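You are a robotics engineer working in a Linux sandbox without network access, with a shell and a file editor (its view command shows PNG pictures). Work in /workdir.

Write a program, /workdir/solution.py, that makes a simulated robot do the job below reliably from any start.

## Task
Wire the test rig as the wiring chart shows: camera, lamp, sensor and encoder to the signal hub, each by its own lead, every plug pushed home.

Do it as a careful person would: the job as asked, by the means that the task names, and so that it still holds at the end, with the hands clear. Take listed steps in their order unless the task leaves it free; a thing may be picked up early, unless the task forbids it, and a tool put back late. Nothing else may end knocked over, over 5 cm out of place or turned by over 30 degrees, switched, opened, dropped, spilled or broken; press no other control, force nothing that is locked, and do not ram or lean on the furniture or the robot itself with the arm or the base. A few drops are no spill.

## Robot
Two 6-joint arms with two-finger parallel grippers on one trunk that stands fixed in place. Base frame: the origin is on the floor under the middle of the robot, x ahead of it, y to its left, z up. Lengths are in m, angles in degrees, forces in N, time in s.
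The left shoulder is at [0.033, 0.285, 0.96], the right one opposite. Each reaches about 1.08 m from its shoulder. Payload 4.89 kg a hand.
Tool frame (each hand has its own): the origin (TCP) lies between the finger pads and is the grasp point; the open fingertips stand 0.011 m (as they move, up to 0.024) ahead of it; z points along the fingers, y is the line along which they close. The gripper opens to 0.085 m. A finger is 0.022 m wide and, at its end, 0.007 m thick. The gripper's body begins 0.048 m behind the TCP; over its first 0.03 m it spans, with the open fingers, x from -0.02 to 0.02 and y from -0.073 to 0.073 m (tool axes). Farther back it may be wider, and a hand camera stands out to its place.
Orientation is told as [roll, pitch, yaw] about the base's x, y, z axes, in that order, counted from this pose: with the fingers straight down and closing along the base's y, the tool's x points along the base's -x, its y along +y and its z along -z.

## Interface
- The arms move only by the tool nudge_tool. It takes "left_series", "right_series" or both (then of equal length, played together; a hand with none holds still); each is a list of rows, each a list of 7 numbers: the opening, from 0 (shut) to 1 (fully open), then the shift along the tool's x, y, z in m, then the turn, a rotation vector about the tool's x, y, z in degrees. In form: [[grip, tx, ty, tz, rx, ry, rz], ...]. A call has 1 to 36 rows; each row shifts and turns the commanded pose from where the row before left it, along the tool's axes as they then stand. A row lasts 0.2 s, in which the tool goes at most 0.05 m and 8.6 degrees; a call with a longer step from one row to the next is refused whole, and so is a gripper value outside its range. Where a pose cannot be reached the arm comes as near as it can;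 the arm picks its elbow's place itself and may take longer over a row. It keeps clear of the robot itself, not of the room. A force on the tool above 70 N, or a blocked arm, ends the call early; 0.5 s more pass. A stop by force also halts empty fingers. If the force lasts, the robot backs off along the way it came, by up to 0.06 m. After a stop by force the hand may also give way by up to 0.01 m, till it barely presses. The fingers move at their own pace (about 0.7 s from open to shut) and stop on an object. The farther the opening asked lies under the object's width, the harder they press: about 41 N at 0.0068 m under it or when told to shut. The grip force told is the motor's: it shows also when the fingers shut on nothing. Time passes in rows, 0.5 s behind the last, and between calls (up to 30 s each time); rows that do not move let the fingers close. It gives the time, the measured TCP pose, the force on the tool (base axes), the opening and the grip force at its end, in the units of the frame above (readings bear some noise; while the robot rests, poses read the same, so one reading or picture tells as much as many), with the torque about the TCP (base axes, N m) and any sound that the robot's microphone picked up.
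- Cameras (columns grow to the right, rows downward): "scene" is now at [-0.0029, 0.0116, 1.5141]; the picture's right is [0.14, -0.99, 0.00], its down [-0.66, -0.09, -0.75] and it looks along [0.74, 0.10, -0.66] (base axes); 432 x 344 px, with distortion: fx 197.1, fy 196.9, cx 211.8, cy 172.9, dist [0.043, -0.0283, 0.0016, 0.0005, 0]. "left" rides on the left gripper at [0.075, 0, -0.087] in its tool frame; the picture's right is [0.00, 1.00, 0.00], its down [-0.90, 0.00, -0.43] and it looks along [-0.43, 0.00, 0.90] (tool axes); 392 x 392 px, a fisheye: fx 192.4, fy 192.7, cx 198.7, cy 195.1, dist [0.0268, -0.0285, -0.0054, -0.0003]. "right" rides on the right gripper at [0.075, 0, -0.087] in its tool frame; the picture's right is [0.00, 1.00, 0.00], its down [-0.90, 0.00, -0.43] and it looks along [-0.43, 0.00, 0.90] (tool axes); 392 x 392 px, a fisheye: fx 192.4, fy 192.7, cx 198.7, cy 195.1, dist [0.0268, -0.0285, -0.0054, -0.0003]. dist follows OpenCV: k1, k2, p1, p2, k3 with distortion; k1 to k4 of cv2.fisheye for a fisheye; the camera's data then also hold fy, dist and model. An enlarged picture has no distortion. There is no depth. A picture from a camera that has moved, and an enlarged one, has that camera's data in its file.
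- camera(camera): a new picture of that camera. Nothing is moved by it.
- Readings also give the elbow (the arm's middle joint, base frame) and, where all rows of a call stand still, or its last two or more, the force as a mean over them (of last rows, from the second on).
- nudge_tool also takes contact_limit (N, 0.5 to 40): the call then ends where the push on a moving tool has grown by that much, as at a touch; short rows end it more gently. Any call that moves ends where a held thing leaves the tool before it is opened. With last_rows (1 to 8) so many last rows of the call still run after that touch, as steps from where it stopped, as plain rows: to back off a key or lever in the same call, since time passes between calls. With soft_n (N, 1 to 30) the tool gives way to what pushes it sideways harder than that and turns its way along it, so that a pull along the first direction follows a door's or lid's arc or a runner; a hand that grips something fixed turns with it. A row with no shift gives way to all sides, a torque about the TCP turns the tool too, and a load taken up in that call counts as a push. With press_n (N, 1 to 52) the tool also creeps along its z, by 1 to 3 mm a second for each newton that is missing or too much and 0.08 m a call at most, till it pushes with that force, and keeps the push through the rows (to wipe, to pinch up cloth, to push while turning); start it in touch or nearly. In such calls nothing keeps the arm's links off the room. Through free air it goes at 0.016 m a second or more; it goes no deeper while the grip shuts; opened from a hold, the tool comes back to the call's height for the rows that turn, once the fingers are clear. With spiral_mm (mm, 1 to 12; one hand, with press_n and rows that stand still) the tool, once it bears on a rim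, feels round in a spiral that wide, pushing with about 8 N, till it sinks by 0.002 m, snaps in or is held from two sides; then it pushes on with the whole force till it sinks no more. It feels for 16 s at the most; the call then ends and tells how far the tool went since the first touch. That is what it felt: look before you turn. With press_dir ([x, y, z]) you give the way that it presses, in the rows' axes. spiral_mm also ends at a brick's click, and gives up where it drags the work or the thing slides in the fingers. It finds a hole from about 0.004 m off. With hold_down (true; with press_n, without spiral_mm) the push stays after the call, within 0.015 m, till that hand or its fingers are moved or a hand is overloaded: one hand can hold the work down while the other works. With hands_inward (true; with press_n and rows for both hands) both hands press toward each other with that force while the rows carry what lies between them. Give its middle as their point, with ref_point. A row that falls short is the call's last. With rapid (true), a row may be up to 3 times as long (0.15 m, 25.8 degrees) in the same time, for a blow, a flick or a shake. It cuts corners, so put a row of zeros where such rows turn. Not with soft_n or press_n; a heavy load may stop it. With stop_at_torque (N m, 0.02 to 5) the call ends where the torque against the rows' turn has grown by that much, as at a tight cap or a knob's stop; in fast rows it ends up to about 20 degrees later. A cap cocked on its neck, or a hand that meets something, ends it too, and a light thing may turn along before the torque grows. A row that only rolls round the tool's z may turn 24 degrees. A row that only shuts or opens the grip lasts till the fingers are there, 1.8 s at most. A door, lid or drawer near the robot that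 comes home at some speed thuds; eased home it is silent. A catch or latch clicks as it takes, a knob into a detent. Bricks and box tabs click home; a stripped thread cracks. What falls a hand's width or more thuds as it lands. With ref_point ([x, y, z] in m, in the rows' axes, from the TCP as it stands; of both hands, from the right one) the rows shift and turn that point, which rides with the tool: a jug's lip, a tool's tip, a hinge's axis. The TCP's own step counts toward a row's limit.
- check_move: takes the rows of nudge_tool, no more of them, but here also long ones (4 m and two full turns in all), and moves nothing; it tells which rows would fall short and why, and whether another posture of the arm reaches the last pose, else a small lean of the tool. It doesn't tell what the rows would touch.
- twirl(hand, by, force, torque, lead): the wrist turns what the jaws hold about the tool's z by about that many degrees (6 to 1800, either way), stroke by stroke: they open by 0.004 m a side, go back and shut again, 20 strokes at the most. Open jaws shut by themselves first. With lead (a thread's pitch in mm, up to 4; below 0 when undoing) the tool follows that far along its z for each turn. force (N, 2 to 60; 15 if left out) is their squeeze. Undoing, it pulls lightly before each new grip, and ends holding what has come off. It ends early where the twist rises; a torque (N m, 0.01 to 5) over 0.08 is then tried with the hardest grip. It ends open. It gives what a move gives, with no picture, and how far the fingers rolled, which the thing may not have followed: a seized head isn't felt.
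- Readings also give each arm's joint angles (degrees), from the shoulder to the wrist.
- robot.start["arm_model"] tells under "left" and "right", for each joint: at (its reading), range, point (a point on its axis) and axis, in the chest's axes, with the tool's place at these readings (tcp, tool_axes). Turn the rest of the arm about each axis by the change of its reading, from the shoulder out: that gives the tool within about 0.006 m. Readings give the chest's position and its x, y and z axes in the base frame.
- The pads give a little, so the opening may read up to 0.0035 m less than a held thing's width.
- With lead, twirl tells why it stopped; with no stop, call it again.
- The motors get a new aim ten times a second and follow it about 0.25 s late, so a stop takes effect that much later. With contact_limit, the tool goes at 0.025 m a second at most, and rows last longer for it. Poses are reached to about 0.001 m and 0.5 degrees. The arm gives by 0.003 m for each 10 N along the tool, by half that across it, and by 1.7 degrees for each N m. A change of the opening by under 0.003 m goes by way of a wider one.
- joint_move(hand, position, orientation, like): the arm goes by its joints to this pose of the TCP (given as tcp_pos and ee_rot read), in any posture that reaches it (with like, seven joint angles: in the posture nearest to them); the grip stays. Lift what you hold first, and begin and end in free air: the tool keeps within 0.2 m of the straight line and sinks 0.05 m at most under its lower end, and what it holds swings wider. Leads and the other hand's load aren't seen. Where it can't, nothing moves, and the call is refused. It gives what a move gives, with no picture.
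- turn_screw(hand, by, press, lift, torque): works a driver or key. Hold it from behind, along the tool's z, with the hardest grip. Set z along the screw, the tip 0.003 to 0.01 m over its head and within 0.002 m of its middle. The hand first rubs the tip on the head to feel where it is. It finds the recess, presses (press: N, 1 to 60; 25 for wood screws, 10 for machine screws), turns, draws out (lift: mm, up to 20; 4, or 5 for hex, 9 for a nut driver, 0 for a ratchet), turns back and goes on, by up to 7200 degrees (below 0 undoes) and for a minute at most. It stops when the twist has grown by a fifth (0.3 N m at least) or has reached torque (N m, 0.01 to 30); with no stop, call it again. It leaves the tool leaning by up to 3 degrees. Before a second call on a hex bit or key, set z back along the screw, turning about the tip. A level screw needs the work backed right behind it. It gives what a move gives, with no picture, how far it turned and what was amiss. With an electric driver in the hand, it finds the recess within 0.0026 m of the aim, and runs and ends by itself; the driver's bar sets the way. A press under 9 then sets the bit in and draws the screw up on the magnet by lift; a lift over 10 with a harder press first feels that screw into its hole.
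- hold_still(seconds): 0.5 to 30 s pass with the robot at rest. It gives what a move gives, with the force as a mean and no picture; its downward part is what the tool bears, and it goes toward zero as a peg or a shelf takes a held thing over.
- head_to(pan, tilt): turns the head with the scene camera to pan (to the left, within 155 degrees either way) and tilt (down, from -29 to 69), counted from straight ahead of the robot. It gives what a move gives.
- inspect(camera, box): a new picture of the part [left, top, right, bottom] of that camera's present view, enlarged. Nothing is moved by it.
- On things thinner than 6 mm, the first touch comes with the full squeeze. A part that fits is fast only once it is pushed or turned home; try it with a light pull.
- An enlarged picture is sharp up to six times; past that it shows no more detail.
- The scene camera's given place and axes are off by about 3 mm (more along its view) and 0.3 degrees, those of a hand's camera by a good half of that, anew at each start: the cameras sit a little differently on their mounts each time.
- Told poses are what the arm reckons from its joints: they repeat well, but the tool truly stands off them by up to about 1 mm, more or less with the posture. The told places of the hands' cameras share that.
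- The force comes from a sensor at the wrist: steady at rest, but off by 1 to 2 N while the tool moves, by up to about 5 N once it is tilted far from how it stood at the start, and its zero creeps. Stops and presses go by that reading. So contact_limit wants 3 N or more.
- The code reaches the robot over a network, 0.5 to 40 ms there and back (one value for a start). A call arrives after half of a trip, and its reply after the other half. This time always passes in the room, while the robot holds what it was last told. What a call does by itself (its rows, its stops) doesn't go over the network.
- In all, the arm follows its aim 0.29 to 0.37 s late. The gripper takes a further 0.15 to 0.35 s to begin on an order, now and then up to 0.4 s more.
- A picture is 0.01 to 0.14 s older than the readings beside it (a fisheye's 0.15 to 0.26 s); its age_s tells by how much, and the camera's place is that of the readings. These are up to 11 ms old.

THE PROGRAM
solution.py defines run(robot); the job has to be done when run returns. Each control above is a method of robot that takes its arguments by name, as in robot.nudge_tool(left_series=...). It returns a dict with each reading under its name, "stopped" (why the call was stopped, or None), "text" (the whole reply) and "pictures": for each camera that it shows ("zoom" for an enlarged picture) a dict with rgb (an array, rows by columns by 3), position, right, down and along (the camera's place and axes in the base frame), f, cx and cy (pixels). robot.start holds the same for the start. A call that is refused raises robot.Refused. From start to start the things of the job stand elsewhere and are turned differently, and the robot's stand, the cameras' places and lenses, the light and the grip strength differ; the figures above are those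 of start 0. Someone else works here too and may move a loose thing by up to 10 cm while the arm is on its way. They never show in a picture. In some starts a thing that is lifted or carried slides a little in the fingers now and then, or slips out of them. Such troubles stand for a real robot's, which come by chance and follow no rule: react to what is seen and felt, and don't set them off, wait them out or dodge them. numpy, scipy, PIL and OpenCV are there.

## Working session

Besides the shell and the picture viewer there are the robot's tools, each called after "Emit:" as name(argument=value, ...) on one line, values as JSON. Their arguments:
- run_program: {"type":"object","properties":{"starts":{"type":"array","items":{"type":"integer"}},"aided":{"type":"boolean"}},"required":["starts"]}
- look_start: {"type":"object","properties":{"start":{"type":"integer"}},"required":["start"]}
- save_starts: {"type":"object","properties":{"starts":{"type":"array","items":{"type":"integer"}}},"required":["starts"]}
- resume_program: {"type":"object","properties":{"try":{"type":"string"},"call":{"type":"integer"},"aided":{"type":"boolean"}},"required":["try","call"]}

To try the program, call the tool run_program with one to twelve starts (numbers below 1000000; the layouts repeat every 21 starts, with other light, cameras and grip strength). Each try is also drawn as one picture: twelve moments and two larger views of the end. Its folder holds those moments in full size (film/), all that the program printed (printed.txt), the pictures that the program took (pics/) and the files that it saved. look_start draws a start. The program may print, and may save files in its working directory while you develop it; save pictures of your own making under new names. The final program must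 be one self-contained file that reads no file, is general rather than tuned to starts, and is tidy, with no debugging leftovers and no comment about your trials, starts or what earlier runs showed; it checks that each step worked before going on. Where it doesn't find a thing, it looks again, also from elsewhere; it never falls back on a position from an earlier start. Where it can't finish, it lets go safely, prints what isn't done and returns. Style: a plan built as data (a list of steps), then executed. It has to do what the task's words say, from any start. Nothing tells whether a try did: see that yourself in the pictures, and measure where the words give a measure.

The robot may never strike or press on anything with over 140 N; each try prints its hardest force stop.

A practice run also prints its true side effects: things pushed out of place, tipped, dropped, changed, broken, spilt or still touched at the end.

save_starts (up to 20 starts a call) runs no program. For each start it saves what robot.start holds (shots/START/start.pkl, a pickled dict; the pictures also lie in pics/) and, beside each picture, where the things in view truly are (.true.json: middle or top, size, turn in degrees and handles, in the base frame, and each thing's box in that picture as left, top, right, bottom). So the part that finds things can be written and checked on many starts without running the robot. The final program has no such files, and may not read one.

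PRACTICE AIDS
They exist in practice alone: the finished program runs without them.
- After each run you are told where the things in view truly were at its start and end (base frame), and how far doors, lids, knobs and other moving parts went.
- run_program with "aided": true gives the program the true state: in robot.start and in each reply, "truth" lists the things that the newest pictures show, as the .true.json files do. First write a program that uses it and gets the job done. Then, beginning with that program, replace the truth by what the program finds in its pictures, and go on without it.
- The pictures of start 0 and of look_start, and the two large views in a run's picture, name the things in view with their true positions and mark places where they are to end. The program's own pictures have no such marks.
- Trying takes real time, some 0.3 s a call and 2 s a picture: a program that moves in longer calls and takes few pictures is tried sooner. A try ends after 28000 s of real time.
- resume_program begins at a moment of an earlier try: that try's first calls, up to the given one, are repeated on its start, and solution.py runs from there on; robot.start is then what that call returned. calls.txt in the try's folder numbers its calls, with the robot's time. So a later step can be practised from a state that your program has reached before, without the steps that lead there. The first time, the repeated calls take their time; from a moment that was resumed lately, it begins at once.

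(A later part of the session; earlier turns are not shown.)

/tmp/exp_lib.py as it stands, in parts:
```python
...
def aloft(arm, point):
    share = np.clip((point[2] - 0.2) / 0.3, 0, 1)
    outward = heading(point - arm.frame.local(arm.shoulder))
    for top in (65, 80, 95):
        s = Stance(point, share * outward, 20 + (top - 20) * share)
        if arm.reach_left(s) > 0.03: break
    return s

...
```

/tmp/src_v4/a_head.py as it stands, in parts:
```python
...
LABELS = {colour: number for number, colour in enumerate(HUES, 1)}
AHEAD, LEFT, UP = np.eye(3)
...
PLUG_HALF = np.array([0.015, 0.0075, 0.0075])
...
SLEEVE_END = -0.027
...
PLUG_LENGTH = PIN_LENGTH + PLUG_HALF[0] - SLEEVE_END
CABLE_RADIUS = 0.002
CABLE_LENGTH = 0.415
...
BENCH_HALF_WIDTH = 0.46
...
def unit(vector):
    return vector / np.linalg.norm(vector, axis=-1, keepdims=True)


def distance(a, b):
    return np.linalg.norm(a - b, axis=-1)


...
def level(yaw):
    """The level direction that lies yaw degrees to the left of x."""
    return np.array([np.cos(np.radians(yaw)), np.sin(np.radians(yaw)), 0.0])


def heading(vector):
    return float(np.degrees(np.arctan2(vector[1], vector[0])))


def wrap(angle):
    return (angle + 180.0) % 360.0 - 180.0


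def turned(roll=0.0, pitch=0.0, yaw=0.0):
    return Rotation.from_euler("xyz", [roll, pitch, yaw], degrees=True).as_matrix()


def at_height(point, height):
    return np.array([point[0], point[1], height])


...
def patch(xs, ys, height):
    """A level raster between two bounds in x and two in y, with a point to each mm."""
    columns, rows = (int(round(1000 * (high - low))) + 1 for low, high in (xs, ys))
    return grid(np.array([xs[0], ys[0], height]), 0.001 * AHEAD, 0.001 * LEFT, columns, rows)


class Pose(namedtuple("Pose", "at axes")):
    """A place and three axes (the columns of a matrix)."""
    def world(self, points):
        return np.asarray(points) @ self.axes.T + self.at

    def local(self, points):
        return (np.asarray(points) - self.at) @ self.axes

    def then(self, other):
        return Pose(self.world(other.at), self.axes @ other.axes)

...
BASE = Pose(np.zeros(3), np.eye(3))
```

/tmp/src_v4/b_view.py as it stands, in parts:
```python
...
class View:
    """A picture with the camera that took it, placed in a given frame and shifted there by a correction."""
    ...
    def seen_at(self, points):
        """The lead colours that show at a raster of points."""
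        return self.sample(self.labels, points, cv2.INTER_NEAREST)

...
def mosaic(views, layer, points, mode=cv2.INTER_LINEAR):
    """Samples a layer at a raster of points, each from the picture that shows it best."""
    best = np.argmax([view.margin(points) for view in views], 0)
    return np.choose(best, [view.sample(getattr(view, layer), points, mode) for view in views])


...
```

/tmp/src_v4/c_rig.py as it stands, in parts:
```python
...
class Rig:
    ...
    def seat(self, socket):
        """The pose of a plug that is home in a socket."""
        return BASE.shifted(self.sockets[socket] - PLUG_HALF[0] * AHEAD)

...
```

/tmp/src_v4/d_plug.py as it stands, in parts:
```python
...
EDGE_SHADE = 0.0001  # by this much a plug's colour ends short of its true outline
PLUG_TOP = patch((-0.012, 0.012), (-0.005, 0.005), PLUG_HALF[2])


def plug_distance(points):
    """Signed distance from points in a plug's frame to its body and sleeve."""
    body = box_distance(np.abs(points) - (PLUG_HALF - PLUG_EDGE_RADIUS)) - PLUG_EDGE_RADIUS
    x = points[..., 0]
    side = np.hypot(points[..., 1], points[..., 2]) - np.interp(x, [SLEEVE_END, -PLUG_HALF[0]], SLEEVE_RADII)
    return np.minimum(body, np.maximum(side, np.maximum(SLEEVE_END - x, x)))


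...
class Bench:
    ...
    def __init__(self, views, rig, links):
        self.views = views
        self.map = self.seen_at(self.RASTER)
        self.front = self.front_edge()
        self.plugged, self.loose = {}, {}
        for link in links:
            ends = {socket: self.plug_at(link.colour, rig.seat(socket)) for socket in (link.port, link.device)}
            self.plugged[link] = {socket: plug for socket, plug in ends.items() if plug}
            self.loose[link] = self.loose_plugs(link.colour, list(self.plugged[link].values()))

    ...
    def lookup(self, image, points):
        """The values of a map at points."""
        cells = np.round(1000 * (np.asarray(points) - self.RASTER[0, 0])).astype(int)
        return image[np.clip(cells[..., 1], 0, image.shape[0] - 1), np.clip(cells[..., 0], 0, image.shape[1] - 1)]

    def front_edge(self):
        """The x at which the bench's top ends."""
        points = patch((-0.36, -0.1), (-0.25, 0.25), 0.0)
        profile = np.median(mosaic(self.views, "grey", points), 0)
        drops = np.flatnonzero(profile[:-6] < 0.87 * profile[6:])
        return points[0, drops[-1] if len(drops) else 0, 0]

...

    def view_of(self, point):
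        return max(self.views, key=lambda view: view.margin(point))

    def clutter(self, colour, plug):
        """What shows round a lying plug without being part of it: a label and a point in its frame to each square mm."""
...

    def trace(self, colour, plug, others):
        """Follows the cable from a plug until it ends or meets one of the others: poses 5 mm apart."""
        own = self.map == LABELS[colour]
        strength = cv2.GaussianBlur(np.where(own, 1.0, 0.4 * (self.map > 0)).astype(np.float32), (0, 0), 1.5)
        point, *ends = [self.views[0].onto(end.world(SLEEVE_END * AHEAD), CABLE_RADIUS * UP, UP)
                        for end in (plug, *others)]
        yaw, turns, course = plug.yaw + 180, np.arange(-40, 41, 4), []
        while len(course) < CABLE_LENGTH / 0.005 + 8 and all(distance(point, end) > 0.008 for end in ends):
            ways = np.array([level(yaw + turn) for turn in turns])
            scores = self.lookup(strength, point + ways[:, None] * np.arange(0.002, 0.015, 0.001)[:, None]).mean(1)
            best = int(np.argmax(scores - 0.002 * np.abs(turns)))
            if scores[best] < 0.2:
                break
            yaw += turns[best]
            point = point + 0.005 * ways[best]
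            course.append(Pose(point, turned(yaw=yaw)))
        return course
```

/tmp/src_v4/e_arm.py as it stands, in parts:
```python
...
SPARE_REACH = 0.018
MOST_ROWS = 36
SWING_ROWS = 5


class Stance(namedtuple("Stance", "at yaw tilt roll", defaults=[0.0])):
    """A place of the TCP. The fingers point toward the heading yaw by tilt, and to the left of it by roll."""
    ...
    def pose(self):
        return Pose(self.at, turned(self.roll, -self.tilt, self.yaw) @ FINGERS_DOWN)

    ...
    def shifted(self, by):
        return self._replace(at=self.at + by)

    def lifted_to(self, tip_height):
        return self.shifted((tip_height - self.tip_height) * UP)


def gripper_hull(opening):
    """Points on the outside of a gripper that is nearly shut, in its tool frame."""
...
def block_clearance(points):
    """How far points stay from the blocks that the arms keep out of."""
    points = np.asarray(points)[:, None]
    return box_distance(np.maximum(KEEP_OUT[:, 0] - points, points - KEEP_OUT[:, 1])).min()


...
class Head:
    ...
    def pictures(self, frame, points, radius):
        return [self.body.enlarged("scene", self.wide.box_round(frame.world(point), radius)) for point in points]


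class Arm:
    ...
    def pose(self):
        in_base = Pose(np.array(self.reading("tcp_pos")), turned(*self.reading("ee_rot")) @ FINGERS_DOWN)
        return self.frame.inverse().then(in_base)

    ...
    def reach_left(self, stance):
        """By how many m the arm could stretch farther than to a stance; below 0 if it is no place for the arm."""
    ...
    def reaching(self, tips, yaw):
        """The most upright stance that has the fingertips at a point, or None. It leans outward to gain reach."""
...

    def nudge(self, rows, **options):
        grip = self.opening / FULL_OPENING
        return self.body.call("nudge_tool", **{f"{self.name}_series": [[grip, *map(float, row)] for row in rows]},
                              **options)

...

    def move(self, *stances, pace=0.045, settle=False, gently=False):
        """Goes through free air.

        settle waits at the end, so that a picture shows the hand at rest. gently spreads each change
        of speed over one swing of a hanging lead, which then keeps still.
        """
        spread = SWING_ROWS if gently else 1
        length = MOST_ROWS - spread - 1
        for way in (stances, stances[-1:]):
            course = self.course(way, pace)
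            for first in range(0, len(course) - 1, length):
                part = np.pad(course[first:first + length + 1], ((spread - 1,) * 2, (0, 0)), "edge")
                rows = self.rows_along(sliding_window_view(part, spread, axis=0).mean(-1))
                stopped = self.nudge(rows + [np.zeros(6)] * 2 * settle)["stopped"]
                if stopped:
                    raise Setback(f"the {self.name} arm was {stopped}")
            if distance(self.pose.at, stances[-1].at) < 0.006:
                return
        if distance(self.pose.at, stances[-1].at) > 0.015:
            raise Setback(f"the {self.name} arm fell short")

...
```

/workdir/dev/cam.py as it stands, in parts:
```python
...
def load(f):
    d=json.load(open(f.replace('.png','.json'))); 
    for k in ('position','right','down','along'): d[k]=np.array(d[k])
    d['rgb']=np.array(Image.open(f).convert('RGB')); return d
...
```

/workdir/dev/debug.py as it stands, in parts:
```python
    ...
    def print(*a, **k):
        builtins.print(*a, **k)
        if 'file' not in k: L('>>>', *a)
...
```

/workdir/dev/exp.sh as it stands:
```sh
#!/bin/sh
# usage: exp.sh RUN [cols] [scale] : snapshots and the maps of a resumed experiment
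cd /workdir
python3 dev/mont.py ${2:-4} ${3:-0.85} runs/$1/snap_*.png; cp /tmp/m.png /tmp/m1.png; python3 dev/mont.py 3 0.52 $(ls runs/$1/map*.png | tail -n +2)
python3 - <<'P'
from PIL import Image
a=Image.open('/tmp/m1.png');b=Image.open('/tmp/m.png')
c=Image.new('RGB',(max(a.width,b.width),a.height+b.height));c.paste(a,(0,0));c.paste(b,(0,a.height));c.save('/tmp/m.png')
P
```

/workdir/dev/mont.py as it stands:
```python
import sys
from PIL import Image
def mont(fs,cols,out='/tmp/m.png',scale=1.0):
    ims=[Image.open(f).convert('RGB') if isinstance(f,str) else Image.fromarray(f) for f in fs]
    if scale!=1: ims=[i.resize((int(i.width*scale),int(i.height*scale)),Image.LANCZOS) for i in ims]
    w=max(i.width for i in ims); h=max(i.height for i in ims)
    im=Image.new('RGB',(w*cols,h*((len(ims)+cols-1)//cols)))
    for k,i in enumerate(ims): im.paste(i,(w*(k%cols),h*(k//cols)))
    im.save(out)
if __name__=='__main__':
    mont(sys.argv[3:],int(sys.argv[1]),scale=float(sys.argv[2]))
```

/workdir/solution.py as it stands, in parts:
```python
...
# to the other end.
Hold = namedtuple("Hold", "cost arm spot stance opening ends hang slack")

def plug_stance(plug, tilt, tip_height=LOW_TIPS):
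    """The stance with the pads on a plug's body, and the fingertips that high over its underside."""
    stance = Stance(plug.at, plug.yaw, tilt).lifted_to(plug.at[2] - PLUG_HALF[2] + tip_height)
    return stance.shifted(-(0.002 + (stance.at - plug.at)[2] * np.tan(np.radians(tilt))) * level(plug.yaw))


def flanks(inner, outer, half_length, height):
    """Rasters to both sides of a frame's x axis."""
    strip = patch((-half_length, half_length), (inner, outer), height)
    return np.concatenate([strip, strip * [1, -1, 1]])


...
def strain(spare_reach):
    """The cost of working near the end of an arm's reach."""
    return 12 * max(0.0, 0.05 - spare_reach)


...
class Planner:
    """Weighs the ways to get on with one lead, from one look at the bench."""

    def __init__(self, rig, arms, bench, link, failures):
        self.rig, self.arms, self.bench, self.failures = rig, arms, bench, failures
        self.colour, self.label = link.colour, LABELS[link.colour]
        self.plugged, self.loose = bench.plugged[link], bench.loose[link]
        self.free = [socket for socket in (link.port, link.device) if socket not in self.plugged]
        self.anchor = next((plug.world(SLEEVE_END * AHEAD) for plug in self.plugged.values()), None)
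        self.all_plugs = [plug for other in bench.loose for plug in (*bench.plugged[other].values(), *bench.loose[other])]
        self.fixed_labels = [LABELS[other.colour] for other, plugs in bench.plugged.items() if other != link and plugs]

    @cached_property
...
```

Emit:
resume_program(try="018_start19", call=164)

```text
start 19: the program crashed; ended at 442 s after 75 calls; force stops 0; side effects: red lead a on the floor; red lead b on the floor; green lead a is still touched; picture: runs/022_start19/film.png
truly, at the start (base frame, m): blue lead middle [0.76, -0.357, 0.743]; blue plug middle [0.754, -0.229, 0.747], turned -167.0 degrees; blue plug middle [0.707, -0.24, 0.747], turned -167.0 degrees; yellow lead middle [0.772, -0.202, 0.744]; yellow plug middle [0.835, -0.094, 0.747], turned 156.0 degrees; yellow plug middle [0.791, -0.074, 0.747], turned 156.0 degrees; green lead middle [0.778, 0.191, 0.743]; green plug middle [0.782, 0.062, 0.747], turned 12.0 degrees; green plug middle [0.828, 0.072, 0.747], turned 12.0 degrees; red lead middle [0.757, 0.056, 0.744]; red plug middle [0.682, -0.047, 0.747], turned -26.0 degrees; red plug middle [0.725, -0.067, 0.747], turned -26.0 degrees; wash bowl middle [0.75, 0.57, 0.938], turned 180.0 degrees
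truly, at the end (base frame, m): blue lead middle [0.812, 0.13, 0.761]; blue plug middle [0.859, 0.04, 0.77], turned 88.0 degrees; blue plug middle [0.858, 0.225, 0.771], turned 163.0 degrees; yellow lead middle [0.74, 0.036, 0.754]; yellow plug middle [0.859, -0.06, 0.77], turned 90.0 degrees; yellow plug middle [0.858, 0.134, 0.771], turned 91.0 degrees; green lead middle [0.817, -0.304, 1.054]; green plug middle [0.834, -0.307, 1.284], turned 47.0 degrees; green plug middle [0.823, -0.298, 0.822], turned -131.0 degrees; red lead middle [0.628, 0.103, 0.006]
solution.py:763: UserWarning: Gimbal lock detected. Setting third angle to zero since it is not possible to uniquely determine all angles.
  return self.body.call("nudge_tool", **{f"{self.name}_series": [[grip, *map(float, row)] for row in rows]},
solution.py:790: UserWarning: Gimbal lock detected. Setting third angle to zero since it is not possible to uniquely determine all angles.
  course = self.course(way, pace)
Traceback (most recent call last):
  File "solution.py", line 1674, in run
    hang_and_trail(job, arm, socket, np.array([*landing, 0]), snaps='s%d' % k)
    ~~~~~~~~~~~~~~^^^^^^^^^^^^^^^^^^^^^^^^^^^^^^^^^^^^^^^^^^^^^^^^^^^^^^^^^^^^
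  File "solution.py", line 1649, in hang_and_trail
    arm.move(way[0], pace=0.025, gently=True, settle=True)
    ~~~~~~~~^^^^^^^^^^^^^^^^^^^^^^^^^^^^^^^^^^^^^^^^^^^^^^
  File "solution.py", line 800, in move
    raise Setback(f"the {self.name} arm fell short")
<run_path>.Setback: the left arm fell short
```

```bash
cd /workdir && grep -E "^\[|>>>|AIM|green in|Error|Setback" runs/022_start19/log.txt | cut -c1-130; dev/exp.sh 022_start19
```

```text
       green in {} loose [(-143, -99, 84), (-106, -102, 92)]
AIM 3 (-0.08, -0.17)
[0.196, 0.234, 0.328, 0.355, 0.236]
       green in {3: 0.1} loose [(-156, -155, -68)]
AIM 3 (-0.08, -0.28)
[0.221, 0.258, 0.334, 0.349, 0.233]
       green in {3: -0.1} loose [(-121, -267, -60)]
AIM 3 (-0.08, -0.11)
[0.045, 0.082, 0.207, 0.253, 0.184]
       green in {3: -0.1} loose [(-116, -75, -52)]
AIM 3 (-0.08, -0.28)
[-0.049, -0.015, 0.108, 0.16, 0.138]
```

View /tmp/m.png

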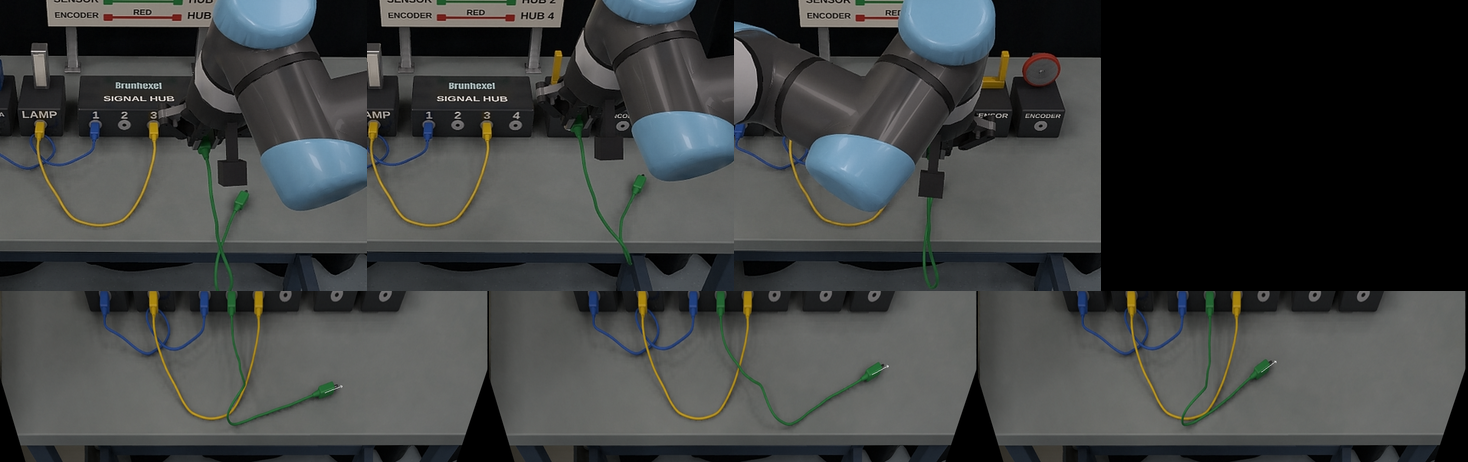

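```bash
cd /workdir && python3 - <<'E'
import glob,re,pickle,numpy as np
for f in sorted(glob.glob('runs/01[18]_*/log.txt')):
    vals={}
    byhand=False
    for l in open(f):
        m=re.search(r'stock front (-[\d.]+)',l)
        if m: byhand=float(m.group(1))<-0.3
        m=re.search(r' in (\{.*?\})',l)
        if m and not byhand:
            for k,v in eval(m.group(1)).items(): vals.setdefault(k,[]).append(v)
    print(f[5:16],' '.join(f"{k}:{min(v):.1f}/{max(v):.1f}" for k,v in sorted(vals.items())), 'pops', open(f).read().count('pop'))
d=pickle.load(open(sorted(glob.glob('runs/018_start9/fit*.pkl'))[-1],'rb'))
T=d['truth']; T=T['things'] if isinstance(T,dict) else T
print([ (t['name'],t['centre']) for t in T if 'plug' in t['name']])
E
cat src/b_view.py | sed -n 1,120p | grep -n "^def \|^class \|    def "; sed -n 1,60p src/c_rig.py
```

```text
011_start0/ 0:-1.3/0.7 1:-0.4/-0.1 2:0.3/0.5 3:-0.0/0.5 4:-0.1/0.5 5:0.3/0.3 6:0.1/0.5 7:0.1/0.1 pops 0
011_start12 0:-0.3/0.3 1:-3.1/-0.1 2:0.1/0.3 3:0.0/0.1 4:-0.6/-0.4 5:-0.1/-0.1 6:0.2/0.3 7:0.1/0.1 pops 0
011_start3/ 0:-0.6/0.2 1:0.0/0.5 2:-0.2/-0.0 4:-0.5/-0.1 5:-0.0/-0.0 7:-5.2/0.1 pops 2
011_start5/ 0:-3.2/0.3 1:0.0/0.5 2:0.3/0.5 3:-0.5/-0.3 4:0.1/0.3 5:0.5/0.7 6:0.2/0.6 7:0.4/0.4 pops 0
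011_start6/ 0:-0.4/0.3 1:0.0/0.2 2:-0.3/-0.0 3:-0.2/-0.0 4:-0.1/0.0 5:0.0/0.0 6:-0.4/0.6 7:0.3/0.4 pops 0
011_start7/ 0:-0.3/0.6 1:0.3/0.6 2:-0.0/0.3 3:-0.6/0.3 4:-0.4/0.3 5:-0.1/-0.1 6:-0.3/0.3 7:-0.1/-0.0 pops 1
018_start10 1:-3.2/0.4 2:-4.1/0.2 3:-0.4/0.3 4:-0.4/-0.0 5:-0.4/0.1 6:-0.4/-0.0 7:-0.4/-0.2 pops 1
018_start11 0:0.1/0.4 1:0.2/0.5 2:-0.5/0.2 3:0.3/0.4 4:0.0/0.4 5:0.3/0.4 6:0.1/0.4 7:0.4/0.4 pops 0
018_start13 0:-1.2/-0.2 1:-0.6/-0.2 2:-0.5/-0.1 4:-0.4/-0.2 5:-0.4/-0.2 7:-0.0/0.2 pops 0
018_start15 0:-0.1/0.5 1:0.3/0.5 2:0.0/0.3 4:-0.0/0.2 5:-0.0/0.3 6:-1.9/0.5 7:-0.7/0.3 pops 1
018_start16 0:-0.4/0.0 1:0.4/0.5 2:-0.2/0.5 3:0.2/0.2 4:0.0/0.2 5:0.3/0.3 6:0.1/0.3 7:0.1/0.1 pops 0
018_start18 0:-0.4/0.5 1:0.2/0.4 2:-0.1/0.1 3:0.1/0.2 4:0.2/0.2 5:0.2/0.2 6:-0.1/0.1 7:-0.1/-0.1 pops 0
018_start19 0:-1.3/0.2 1:-1.5/0.3 2:-1.5/-0.0 3:-1.6/0.2 4:-1.7/-0.1 6:-1.4/0.2 pops 0
018_start3/ 0:0.2/0.4 1:0.1/0.3 2:-0.5/0.1 3:0.0/0.3 4:0.1/0.4 5:-0.2/-0.0 6:0.3/0.4 7:0.0/0.2 pops 1
018_start8/ 0:-0.4/0.1 1:0.0/0.2 2:0.0/0.2 3:0.1/0.3 4:-0.1/0.1 5:-0.1/0.1 6:-0.1/0.1 7:0.3/0.3 pops 0
018_start9/ 0:-0.6/0.3 1:0.2/0.4 2:-0.0/0.2 3:-0.1/0.2 4:0.1/0.2 5:0.1/0.1 6:-0.4/-0.0 7:-0.3/-0.3 pops 0
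[('blue plug', [0.809, 0.09, 0.77]), ('blue plug', [0.807, 0.275, 0.771]), ('yellow plug', [0.809, -0.01, 0.77]), ('yellow plug', [0.809, 0.185, 0.77]), ('green plug', [0.809, -0.155, 0.77]), ('green plug', [0.809, 0.04, 0.77]), ('red plug', [0.772, -0.246, 0.77]), ('red plug', [0.809, -0.06, 0.77])]
3:class View:
6:    def __init__(self, picture, frame=BASE, correction=0.0):
15:    def project(self, points):
25:    def box_round(self, point, radius):
31:    def rays(self, pixels):
35:    def onto(self, points, plane_point, normal):
40:    def margin(self, points):
45:    def sample(self, image, points, mode=cv2.INTER_LINEAR):
49:    def seen_at(self, points):
54:    def grey(self):
58:    def hsv(self):
68:    def chroma(self):
72:    def labels(self):
83:def mosaic(views, layer, points, mode=cv2.INTER_LINEAR):
89:def peaks(score, threshold, spacing):
101:def ring_match(image, pixel, radius):
110:def spot_ring(view, expected, reach, radius):
# ---------------------------------------------------------------- the rig and its chart

Link = namedtuple("Link", "colour device port")


def rings_in(views, middle):
    """The longest row of rings in head camera pictures, from the left, on an upright plane through a point."""
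    pixel = 0.001
    across, down = -pixel * LEFT, -pixel * UP
    corner = middle - 500 * across - 250 * down
    image = mosaic(views, "grey", grid(corner, across, down, 1000, 500))
    score = np.max([ring_match(image, pixel * scale, 0.0135) for scale in (0.75, 0.87, 1.0, 1.15, 1.3)], 0)
    rings = np.array([corner + u * across + v * down for _, u, v in peaks(score, 0.68, 12)[:30]])
    row = []
    for first in range(len(rings)):
        for second in range(first):
            along = unit(rings[first] - rings[second])
            near = np.linalg.norm(np.cross(rings - rings[first], along), axis=1) < 0.003
            if abs(along[2]) < 0.3 and near.sum() > len(row):
                row = list(rings[near])
    return np.array(sorted(row, key=lambda ring: -ring[1]))


class Rig:
    """The row of sockets. The hub's four ports stand closest together, and their pitch gives the scale."""

    def __init__(self, view, rings):
        sight = view.onto(rings, rings.mean(0), UP) - view.pose.at
        gaps = distance(sight[1:], sight[:-1])
        first = int(np.argmin([gaps[k:k + 3].sum() for k in range(len(gaps) - 2)]))
        places = view.pose.at + sight * 3 * PORT_PITCH / gaps[first:first + 3].sum()
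        slope = np.polyfit(places[:, 1], places[:, 0], 1)[0]
        self.frame = Pose(places.mean(0) - SOCKET_HEIGHT * UP, turned(yaw=-np.degrees(np.arctan(slope))))
        self.sockets = self.frame.local(places) * LEFT + SOCKET_HEIGHT * UP
        self.ports = list(range(first, first + 4))
        self.devices = [k for k in range(len(places)) if k not in self.ports]

    def seat(self, socket):
        """The pose of a plug that is home in a socket."""
        return BASE.shifted(self.sockets[socket] - PLUG_HALF[0] * AHEAD)

    def label(self, views, socket):
        """The lettering over a socket, as an ink picture."""
        pixel = 0.0005
        half = 0.015 if socket in self.ports else 0.033
        points = grid(self.sockets[socket] + [0.0, half, 0.0315], -pixel * LEFT, -pixel * UP, int(2 * half / pixel), 39)
        view = max(views, key=lambda view: view.margin(self.sockets[socket]))
        return view.sample(view.grey, points, cv2.INTER_CUBIC)

    def offset_in(self, view):
        """By how much the row stands off its expected pose in a hand camera's picture, or None."""
        pairs = [(socket, spot_ring(view, socket, 0.018, 0.0135)) for socket in self.sockets if view.margin(socket) > 25]
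        pairs = [(socket, ring) for socket, ring in pairs if ring is not None]
        if len(pairs) < 4:
            return None
        sockets, rings = np.array(pairs).transpose(1, 0, 2)

        def offset(change):
            return Pose(0.01 * change[:3], turned(yaw=0.4 * change[3]))
```

```bash
cd /workdir && cat > src/f_plan.py <<'E'
# ---------------------------------------------------------------- choosing what to do

PLUG_OPENING = 0.025
CABLE_OPENING = 0.016
HULLS = {opening: gripper_hull(opening) for opening in (PLUG_OPENING, CABLE_OPENING)}
TILTS = (20, 10, 0, 30)
LOW_TIPS = 0.0015
TIPS_OVER_CABLE = 0.0048
DROP_HEIGHT = 0.008
STANDOFF = 0.035
RAISED_ZONE = -0.12  # beyond this x the leads that are plugged in hang in the air
PLUG_HANG = CABLE_LENGTH + PLUG_LENGTH - SLEEVE_END  # how far a lead hangs down from one of its plugs
HANG_CLEARANCE = 0.05
BEND_LOSS = 0.022  # of a cable's length, this much is lost where it bends out of the fingers
LEG_SPACING = 0.048  # a lead springs back to a U with its plugs this far apart

# A way to take hold of a lead; spot is the pose of the plug or of the bit of cable that is gripped.
Hold = namedtuple("Hold", "cost arm spot stance opening")

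# A way to move a lead: the stances that lift it till it hangs free by hang, and those that lay it down.
# Its plugs come to lie about a landing, but for one that is held, which goes to a socket.
Move = namedtuple("Move", "cost hold up down hang landing socket")


def plug_stance(plug, tilt, tip_height=LOW_TIPS):
    """The stance with the pads on a plug's body, and the fingertips that high over its underside."""
    stance = Stance(plug.at, plug.yaw, tilt).lifted_to(plug.at[2] - PLUG_HALF[2] + tip_height)
    return stance.shifted(-(0.002 + (stance.at - plug.at)[2] * np.tan(np.radians(tilt))) * level(plug.yaw))


def flanks(inner, outer, half_length, height):
    """Rasters to both sides of a frame's x axis."""
    strip = patch((-half_length, half_length), (inner, outer), height)
    return np.concatenate([strip, strip * [1, -1, 1]])


def trailing(spot, away, hang):
    """The way of the fingertips that lays down what hangs from them, drawing it straight, and ends over a spot."""
    start = at_height(spot, 0.0) - (hang + 0.03) * away
    arc = [start + hang * (out * away + up * UP) for out, up in ((0.0, 1.0), (0.44, 0.74), (0.81, 0.4))]
    return [start - 0.02 * away + (hang + 0.035) * UP, *arc, at_height(spot, DROP_HEIGHT)]


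def drawing(touch, goal):
    """The way of a held plug that lays its hanging lead down as a V, from where the other plug touches to a goal.

    It gives the points of that way, the V's tip and the pose in which the other plug comes to lie.
    """
    half = (at_height(goal, 0.0) - touch) / 2
    bend = touch + half - np.sqrt(0.23 ** 2 - half @ half) * AHEAD
    out = unit(bend - touch)
    turn = touch + 0.25 * (out + UP)
    way = [touch + (PLUG_HANG + HANG_CLEARANCE) * UP, touch + PLUG_HANG * UP,
           touch + 0.15 * out + 0.4 * UP, turn, at_height((turn + goal) / 2, 0.19)]
    return way, bend, Pose(at_height(touch + 0.069 * out, PLUG_HALF[2]), turned(yaw=heading(-out)))


def strain(spare_reach):
    """The cost of working near the end of an arm's reach."""
    return 12 * max(0.0, 0.05 - spare_reach)


def nearness(gaps, enough):
    """Falls from 1 to 0 as gaps grow to enough."""
    return 1 - np.minimum(gaps / enough, 1)


def cheapest(options):
    return min(options, key=lambda option: option[0], default=None)


class Planner:
    """Weighs the ways to get on with one lead, from one look at the bench.

    tried lists what was done with the lead to no avail, each as a kind of step and its place.
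    """

    def __init__(self, rig, arms, bench, link, tried):
        self.rig, self.arms, self.bench, self.tried = rig, arms, bench, tried
        self.colour, self.label = link.colour, LABELS[link.colour]
        self.sockets = (link.port, link.device)
        self.plugged, self.loose = bench.plugged[link], bench.loose[link]
        others = [other for other in bench.loose if other != link]
        self.own_plugs = bench.plugs(link)
        self.other_plugs = [plug for other in others for plug in bench.plugs(other)]
        self.fixed_labels = [LABELS[other.colour] for other in others if bench.plugged[other]]
        self.room = bench.room([LABELS[other.colour] for other in others])
        self.room_to_fixed = bench.room(self.fixed_labels)

    def other_socket(self, socket):
        return sum(self.sockets) - socket

    def doubt(self, kind, point, radius=0.02):
        """The cost of doing again what was of no avail near there."""
        return sum(2.0 for tried, at in self.tried if tried == kind and distance(at, point) < radius)

    def is_snagged(self, plug):
        """Whether the fingers would catch a cable that hangs in the air, or the plug's own lead, along with it."""
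        labels, points = self.bench.clutter(self.colour, plug)
        raised = [self.label] + self.fixed_labels * int(plug.at[0] > RAISED_ZONE)
        return np.sum(np.isin(labels, raised) & (np.abs(points[:, 1]) < 0.016)) > 12

    def is_clear(self, stance, opening, held=None):
        """Whether the gripper stays off the rig and all plugs but the one that it holds, and its body off the leads."""
        points = stance.pose.world(HULLS[opening])
        near = [plug for plug in self.own_plugs + self.other_plugs
                if plug is not held and distance(plug.at, stance.at) < 0.1]
        return (block_clearance(points) > 0.003 and points[HULLS[opening][:, 2] < -0.04, 2].min() > 0.03
                and all(plug_distance(plug.local(points)).min() > 0.002 for plug in near))

    def all_clear(self, stances, opening):
        return all(stance and self.is_clear(stance, opening) for stance in stances)

    def reach_left_at(self, socket, arm, tilt):
        return arm.reach_left(plug_stance(self.rig.seat(socket), tilt).shifted(0.01 * AHEAD))

    def is_handy(self, plug, socket):
        """Whether an arm could take a plug from about there to a socket."""
        return any(min(self.reach_left_at(socket, arm, tilt), arm.reach_left(plug_stance(plug, tilt)) - 0.02)
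                   > SPARE_REACH for arm, tilt in product(self.arms, TILTS[:2]))

    # ------------------------------------------------------------ by a plug

    def holds_on_loose(self):
        for plug in self.loose:
            over = self.bench.seen_at(plug.world(patch((-0.013, 0.022), (-0.004, 0.004), PLUG_HALF[2])))
            if np.mean((over > 0) & (over != self.label)) > 0.06:
                continue
            crowded = len(self.bench.clutter(self.colour, plug)[0]) > 15
            risk = 5 * self.is_snagged(plug) + self.doubt(PLUG_OPENING, plug.at)
            for arm, (rank, tilt) in product(self.arms, enumerate(TILTS)):
                stance = plug_stance(plug, tilt)
                spare = arm.reach_left(stance)
                if spare > SPARE_REACH and self.is_clear(stance, PLUG_OPENING, plug):
                    cost = risk + 0.2 * rank + crowded * (0.3 + 0.02 * tilt) + strain(spare)
                    yield Hold(cost, arm, plug, stance, PLUG_OPENING)

    def holds_on_plugged(self, socket):
        plug = BASE.shifted(self.plugged[socket].at)
        for arm in self.arms:
            spare = self.reach_left_at(socket, arm, TILTS[0])
            if spare > SPARE_REACH:
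                cost = strain(spare) + self.doubt(PLUG_OPENING, plug.at)
                yield Hold(cost, arm, plug, plug_stance(plug, TILTS[0]), PLUG_OPENING)

    def holds_for(self, socket, holds):
        """Those of the holds in which the plug can be pushed into a socket."""
        for hold in holds:
            spare = self.reach_left_at(socket, hold.arm, hold.stance.tilt)
            if spare > SPARE_REACH:
                yield hold._replace(cost=hold.cost + strain(spare))

    def landings(self, socket):
        """The ways to lay the lead down while one plug goes to a socket: cost, points and landing, the best first."""
        goal, rest = self.rig.seat(socket).at - STANDOFF * AHEAD, self.rig.sockets[self.other_socket(socket)]
        options = []
        for x, apart in product((-0.05, -0.065, -0.08, -0.1), np.arange(0.12, 0.35, 0.015)):
            touch = np.array([x, goal[1] + apart * np.sign(rest[1] - goal[1]), 0.0])
            way, bend, plug = drawing(touch, goal)
            body = plug.world(np.outer((-0.02, 0.0, 0.025), AHEAD))
            to_plugs = min((distance(other.at, plug.at) for other in self.other_plugs), default=1.0)
            cost = (2 * nearness(self.bench.lookup(self.room, body).min(), 0.045) + 3 * nearness(to_plugs, 0.07)
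                    + 3 * nearness(self.bench.lookup(self.room_to_fixed, body).min(), 0.05)
                    + 15 * max(self.rig.front - 0.02 - bend[0], 0) + 2 * abs(plug.at[1] - rest[1])
                    + self.doubt("landing", plug.at, 0.04))
            if abs(touch[1]) < BENCH_HALF_WIDTH - 0.04:
                options.append((cost, way, plug))
        return sorted(options, key=lambda option: option[0])

    def best_landing(self, arm, socket):
        """The best of the landings that an arm can make: cost, stances and landing; or None."""
        for cost, points, plug in self.landings(socket):
            way = [arm.aloft(point) for point in points]
            if self.all_clear(way, PLUG_OPENING) and self.is_handy(plug, self.other_socket(socket)):
                return cost, way, plug
        return None

    def is_crossed(self, plug, socket):
        """Whether the lead bends away from its other socket once this plug is in that one."""
        across = self.rig.sockets[self.other_socket(socket)][1] - self.rig.sockets[socket][1]
        return any(plug.local(other.at)[1] * across < -0.001 for other in self.own_plugs)

    def best_first_connection(self, holds):
        """The cheapest move that lifts the whole lead by a plug and takes that one to a socket, or None."""
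        moves = []
        for arm, socket in product(self.arms, self.sockets):
            hold = cheapest(self.holds_for(socket, [
                hold._replace(cost=hold.cost + 1.2 * self.is_crossed(hold.spot, socket))
                for hold in holds if hold.arm is arm]))
            if hold and (found := self.best_landing(arm, socket)):
                cost, down, landing = found
                over = np.array([-0.1, hold.spot.at[1], 0.0])
                up = [hold.stance.shifted(0.06 * UP), arm.aloft(at_height((over + hold.spot.at) / 2, 0.3)),
                      arm.aloft(over + (PLUG_HANG + HANG_CLEARANCE) * UP)]
                if self.all_clear(up, PLUG_OPENING):
                    moves.append(Move(hold.cost + cost, hold, up, down, PLUG_HANG, landing, socket))
        return cheapest(moves)

    # ------------------------------------------------------------ by the cable

    def holds_on_cable(self):
        """Holds on bare bits of the cable, the best first.

        With each come the longest that a leg can be, and the heading of the legs in the spot's frame.
        """
        course = self.bench.course(self.colour)
        options = []
        for step in range(6, len(course) - 6, 2):
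            spot = Pose(course[step], turned(yaw=heading(course[step + 1] - course[step - 1])))
            beside = self.bench.seen_at(spot.world(flanks(0.006, 0.018, 0.014, 0.0)))
            under = self.bench.seen_at(spot.world(patch((-0.012, 0.012), (-0.004, 0.004), 0.0)))
            stray = np.mean(beside > 0) + np.mean((under > 0) & (under != self.label))
            if spot.at[0] < self.rig.front + 0.003 or abs(spot.at[1]) > BENCH_HALF_WIDTH - 0.01 or stray > 0.08:
                continue
            off_middle = max(CABLE_LENGTH / 2 + 0.012 - COURSE_STEP * min(step, len(course) - 1 - step), 0.0)
            for arm, turn in product(self.arms, (0, 180)):
                grip = spot.then(Pose(np.zeros(3), turned(yaw=turn)))
                stance = Stance(grip.at, grip.yaw, 0).lifted_to(LOW_TIPS)
                spare = arm.reach_left(stance)
                if spare > SPARE_REACH and self.is_clear(stance, CABLE_OPENING):
                    cost = (15 * stray + 25 * off_middle + abs(wrap(grip.yaw)) / 900 + strain(spare / 2)
                            + self.doubt(CABLE_OPENING, grip.at))
                    legs = heading(grip.local((course[0] + course[-1]) / 2))
                    options.append((Hold(cost, arm, grip, stance, CABLE_OPENING), CABLE_LENGTH / 2 + off_middle, legs))
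        return sorted(options, key=lambda option: option[0].cost)

    def places(self, leg):
        """Where a lead that hangs by a leg so long could be laid: cost, spot and far plug's pose, the best first."""
        goal = self.rig.sockets[list(self.sockets)].mean(0) - 0.13 * AHEAD
        xs, ys = np.arange(-0.085, self.rig.front + 0.07, -0.012), np.arange(-0.33, 0.331, 0.015)
        landings = np.array(list(product(xs, ys, [PLUG_HALF[2]])))
        options = []
        for yaw in range(-105, 106, 15):
            along, aside = level(yaw), LEG_SPACING / 2 * level(yaw + 90)
            spots = landings - (leg + 0.012) * along
            ends = [spots + (length + past) * along + side * aside
                    for length, past, side in product((leg, CABLE_LENGTH - leg), (0.0, 0.035), (-1, 1))]
            legs = [spots + length * along + side * aside for length, side in product((-0.02, 0.02, 0.07, 0.12), (-1, 1))]
            costs = (4 * nearness(self.bench.lookup(self.room, ends).min(0), 0.042)
                     + 1.5 * np.mean(self.bench.lookup(self.room, legs) < 0.03, 0)
                     + 2 * distance(landings, goal) + 6 * np.abs(landings - goal)[:, 0]
                     + 15 * np.maximum(spots[:, 0] - RAISED_ZONE, 0))
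            fine = (spots[:, 0] > self.rig.front + 0.05) & (spots[:, 0] < -0.05)
            fine &= np.abs(spots[:, 1]) < BENCH_HALF_WIDTH - 0.045
            options += [(cost, spot, Pose(landing, turned(yaw=yaw)))
                        for cost, spot, landing in zip(costs[fine], spots[fine], landings[fine])]
        return sorted(options, key=lambda option: option[0])

    def lifting(self, hold, hang, legs):
        """The stances that lift a held cable till its plugs hang free, or None.

        It is first drawn toward the rig, so that it drags no other lead over the bench's edge.
        """
        top = at_height(hold.spot.at, hang + HANG_CLEARANCE)
        inward = max(-0.09 - top[0], 0) * AHEAD
        away = -np.sign(level(hold.spot.yaw + legs)[1]) * LEFT
        for shift in (inward + 0.05 * away, inward, inward - 0.04 * away, 0.0):
            way = [hold.arm.reaching(point, hold.spot.yaw) for point in (at_height(top + shift, 0.05), top + shift)]
            if self.all_clear(way, CABLE_OPENING):
                return way
        return None

    def best_relocation(self):
        """The cheapest move that lifts the whole lead by its cable and lays it where its plugs are free, or None."""
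        moves = []
        for hold, leg, legs in self.holds_on_cable()[:16]:
            hang = leg + PLUG_LENGTH - BEND_LOSS
            if len(moves) < 4 and (up := self.lifting(hold, hang, legs)):
                for cost, spot, landing in self.places(leg)[:400]:
                    points = trailing(spot, -landing.ahead, hang)
                    down = [hold.arm.reaching(point, landing.yaw - legs) for point in points]
                    if self.all_clear(down, CABLE_OPENING) and all(self.is_handy(landing, s) for s in self.sockets):
                        cost += hold.cost + self.doubt("landing", landing.at, 0.04)
                        moves.append(Move(cost, hold, up, down, hang, landing, None))
                        break
        return cheapest(moves)

E
python3 - <<'E'
import re
p='/workdir/src/d_plug.py'; s=open(p).read()
s=s.replace('''PLUG_TOP = patch((-0.012, 0.012), (-0.005, 0.005), PLUG_HALF[2])
''','''PLUG_TOP = patch((-0.012, 0.012), (-0.005, 0.005), PLUG_HALF[2])
COURSE_STEP = 0.005
''')
s=s.replace('''        self.front = self.front_edge()
''','''        self.front = rig.front
''')
a=s.index('    def front_edge(self):'); b=s.index('    def view_of(self, point):')
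s=s[:a]+'''    def plugs(self, link):
        return [*self.plugged[link].values(), *self.loose[link]]

    def room(self, labels):
        """A map of how far each spot is from the leads with these labels."""
        taken = np.isin(self.map, list(labels)) & (self.RASTER[..., 0] > self.front)
        return np.minimum(0.001 * cv2.distanceTransform((~taken).astype(np.uint8), cv2.DIST_L2, 5), 1.0)

    def is_slipping(self, link):
        """Whether a lead that is not plugged in runs over the bench's edge and has a plug missing."""
        edge = self.seen_at(patch((self.front, self.front + 0.005), (-BENCH_HALF_WIDTH, BENCH_HALF_WIDTH), CABLE_RADIUS))
        return not self.plugged[link] and len(self.loose[link]) < 2 and np.sum(edge == LABELS[link.colour]) > 8

'''+s[b:]
a=s.index('    def trace(self, colour, plug, others):')
s=s[:a]+'''    def course(self, colour):
        """Points along a lead's cable, followed both ways from its barest spot till a plug is met or it is lost."""
        own = self.map == LABELS[colour]
        strength = cv2.GaussianBlur(np.where(own, 1.0, 0.4 * (self.map > 0)).astype(np.float32), (0, 0), 1.5)
        thick = cv2.GaussianBlur(own.astype(np.float32), (0, 0), 5) > 0.55
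        thin = own & (strength > 0.6) & (self.RASTER[..., 0] > self.front + 0.02)
        thin &= cv2.dilate(thick.astype(np.uint8), np.ones((41, 41))) == 0
        if not thin.any():
            return []
        seed = self.RASTER[thin][np.argmax(self.room(set(LABELS.values()) - {LABELS[colour]})[thin])]

        def scores(point, yaws):
            ways = np.array([level(yaw) for yaw in yaws])
            return self.lookup(strength, point + ways[:, None] * np.arange(0.002, 0.015, 0.001)[:, None]).mean(1)

        def followed(yaw):
            points, turns = [seed], np.arange(-40, 41, 4)
            while len(points) < CABLE_LENGTH / COURSE_STEP and not self.lookup(thick, points[-1]):
                ahead = scores(points[-1], yaw + turns) - 0.002 * np.abs(turns)
                if ahead.max() < 0.2:
                    break
                yaw += turns[np.argmax(ahead)]
                points.append(points[-1] + COURSE_STEP * level(yaw))
            return points

        yaws = np.arange(0, 180, 5)
        yaw = yaws[np.argmax(scores(seed, yaws) + scores(seed, yaws + 180))]
        return followed(yaw + 180)[:0:-1] + followed(yaw)

'''
open(p,'w').write(s)

p='/workdir/src/c_rig.py'; s=open(p).read()
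s=s.replace('''    """The row of sockets. The hub's four ports stand closest together, and their pitch gives the scale."""

    def __init__(self, view, rings):
''','''    """The row of sockets, and the x of the bench's front edge.

    The hub's four ports stand closest together, and their pitch gives the scale.
    """

    def __init__(self, pictures, rings):
        view = View(pictures[0])
''')
s=s.replace('''        self.devices = [k for k in range(len(places)) if k not in self.ports]
''','''        self.devices = [k for k in range(len(places)) if k not in self.ports]
        self.front = front_edge([View(picture, self.frame) for picture in pictures])
''')
s=s.replace('''class Rig:
''','''def front_edge(views):
    """The x at which the bench's top ends."""
    points = patch((-0.36, -0.1), (-0.3, 0.3), 0.0)
    profile = np.percentile(mosaic(views, "grey", points), 75, axis=0)
    drops = np.flatnonzero(profile[:-6] < 0.87 * profile[6:])
    return points[0, drops[-1] if len(drops) else 0, 0]


class Rig:
''')
open(p,'w').write(s)

p='/workdir/src/e_arm.py'; s=open(p).read()
s=s.replace("SWING_ROWS = 5\n","ROW_TIME = 0.2\n")
s=s.replace('''    def nudge(self, rows, **options):''','''    def aloft(self, point):
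        """A stance with the TCP at a point, or None. The higher that is, the more the fingers point along the arm."""
        share = np.clip((point[2] - 0.2) / 0.3, 0, 1)
        outward = heading(point - self.frame.local(self.shoulder))
        stances = [Stance(point, share * outward, 20 + share * more) for more in (45, 60)]
        return next((stance for stance in stances if self.reach_left(stance) > SPARE_REACH), None)

    def nudge(self, rows, **options):''')
s=s.replace('''settle=False, gently=False):
        """Goes through free air.

        settle waits at the end, so that a picture shows the hand at rest. gently spreads each change
        of speed over one swing of a hanging lead, which then keeps still.
        """
        spread = SWING_ROWS if gently else 1
        length = MOST_ROWS - spread - 1
        for way in (stances, stances[-1:]):
            course = self.course(way, pace)
            for first in range(0, len(course) - 1, length):
                part = np.pad(course[first:first + length + 1], ((spread - 1,) * 2, (0, 0)), "edge")
''','''settle=False, hang=0.0):
        """Goes through free air.

        settle waits at the end, so that a picture shows the hand at rest. With a lead that hangs down
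        by hang, each change of speed is spread over one of its swings, so that it keeps still.
        """
        spread = max(1, round(2 * np.pi * np.sqrt(hang / 9.81) / ROW_TIME))
        length = MOST_ROWS - spread - 1
        for way in (stances, stances[-1:]):
            course = self.course(way, pace)
            for first in range(0, len(course) - 1, length):
                part = np.pad(course[first:first + length + 1], ((spread - 1,) * 2, (0, 0)), "edge")
''')
open(p,'w').write(s)
E
cat build.sh; sed -n 83,100p src/b_view.py
```

```text
#!/bin/sh
cd /workdir
cat src/[a-z]_*.py > solution.py
[ "$1" = final ] || cat dev/debug.py >> solution.py
python3 -m py_compile solution.py && wc -l solution.py
def mosaic(views, layer, points, mode=cv2.INTER_LINEAR):
    """Samples a layer at a raster of points, each from the picture that shows it best."""
    best = np.argmax([view.margin(points) for view in views], 0)
    return np.choose(best, [view.sample(getattr(view, layer), points, mode) for view in views])


def peaks(score, threshold, spacing):
    """Local maxima as (value, column, row), best first, to a fraction of a pixel."""
    size = 2 * int(spacing) + 1
    tops = (score > threshold) & (score >= cv2.dilate(score, np.ones((size, size), np.uint8)))
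    found = []
    for row, column in np.argwhere(tops[1:-1, 1:-1]) + 1:
        lines = score[row, column - 1:column + 2], score[row - 1:row + 2, column]
        shift = [0.5 * (a - c) / min(a - 2 * b + c, -1e-9) for a, b, c in lines]
        found.append((float(score[row, column]), column + shift[0], row + shift[1]))
    return sorted(found, reverse=True)
```

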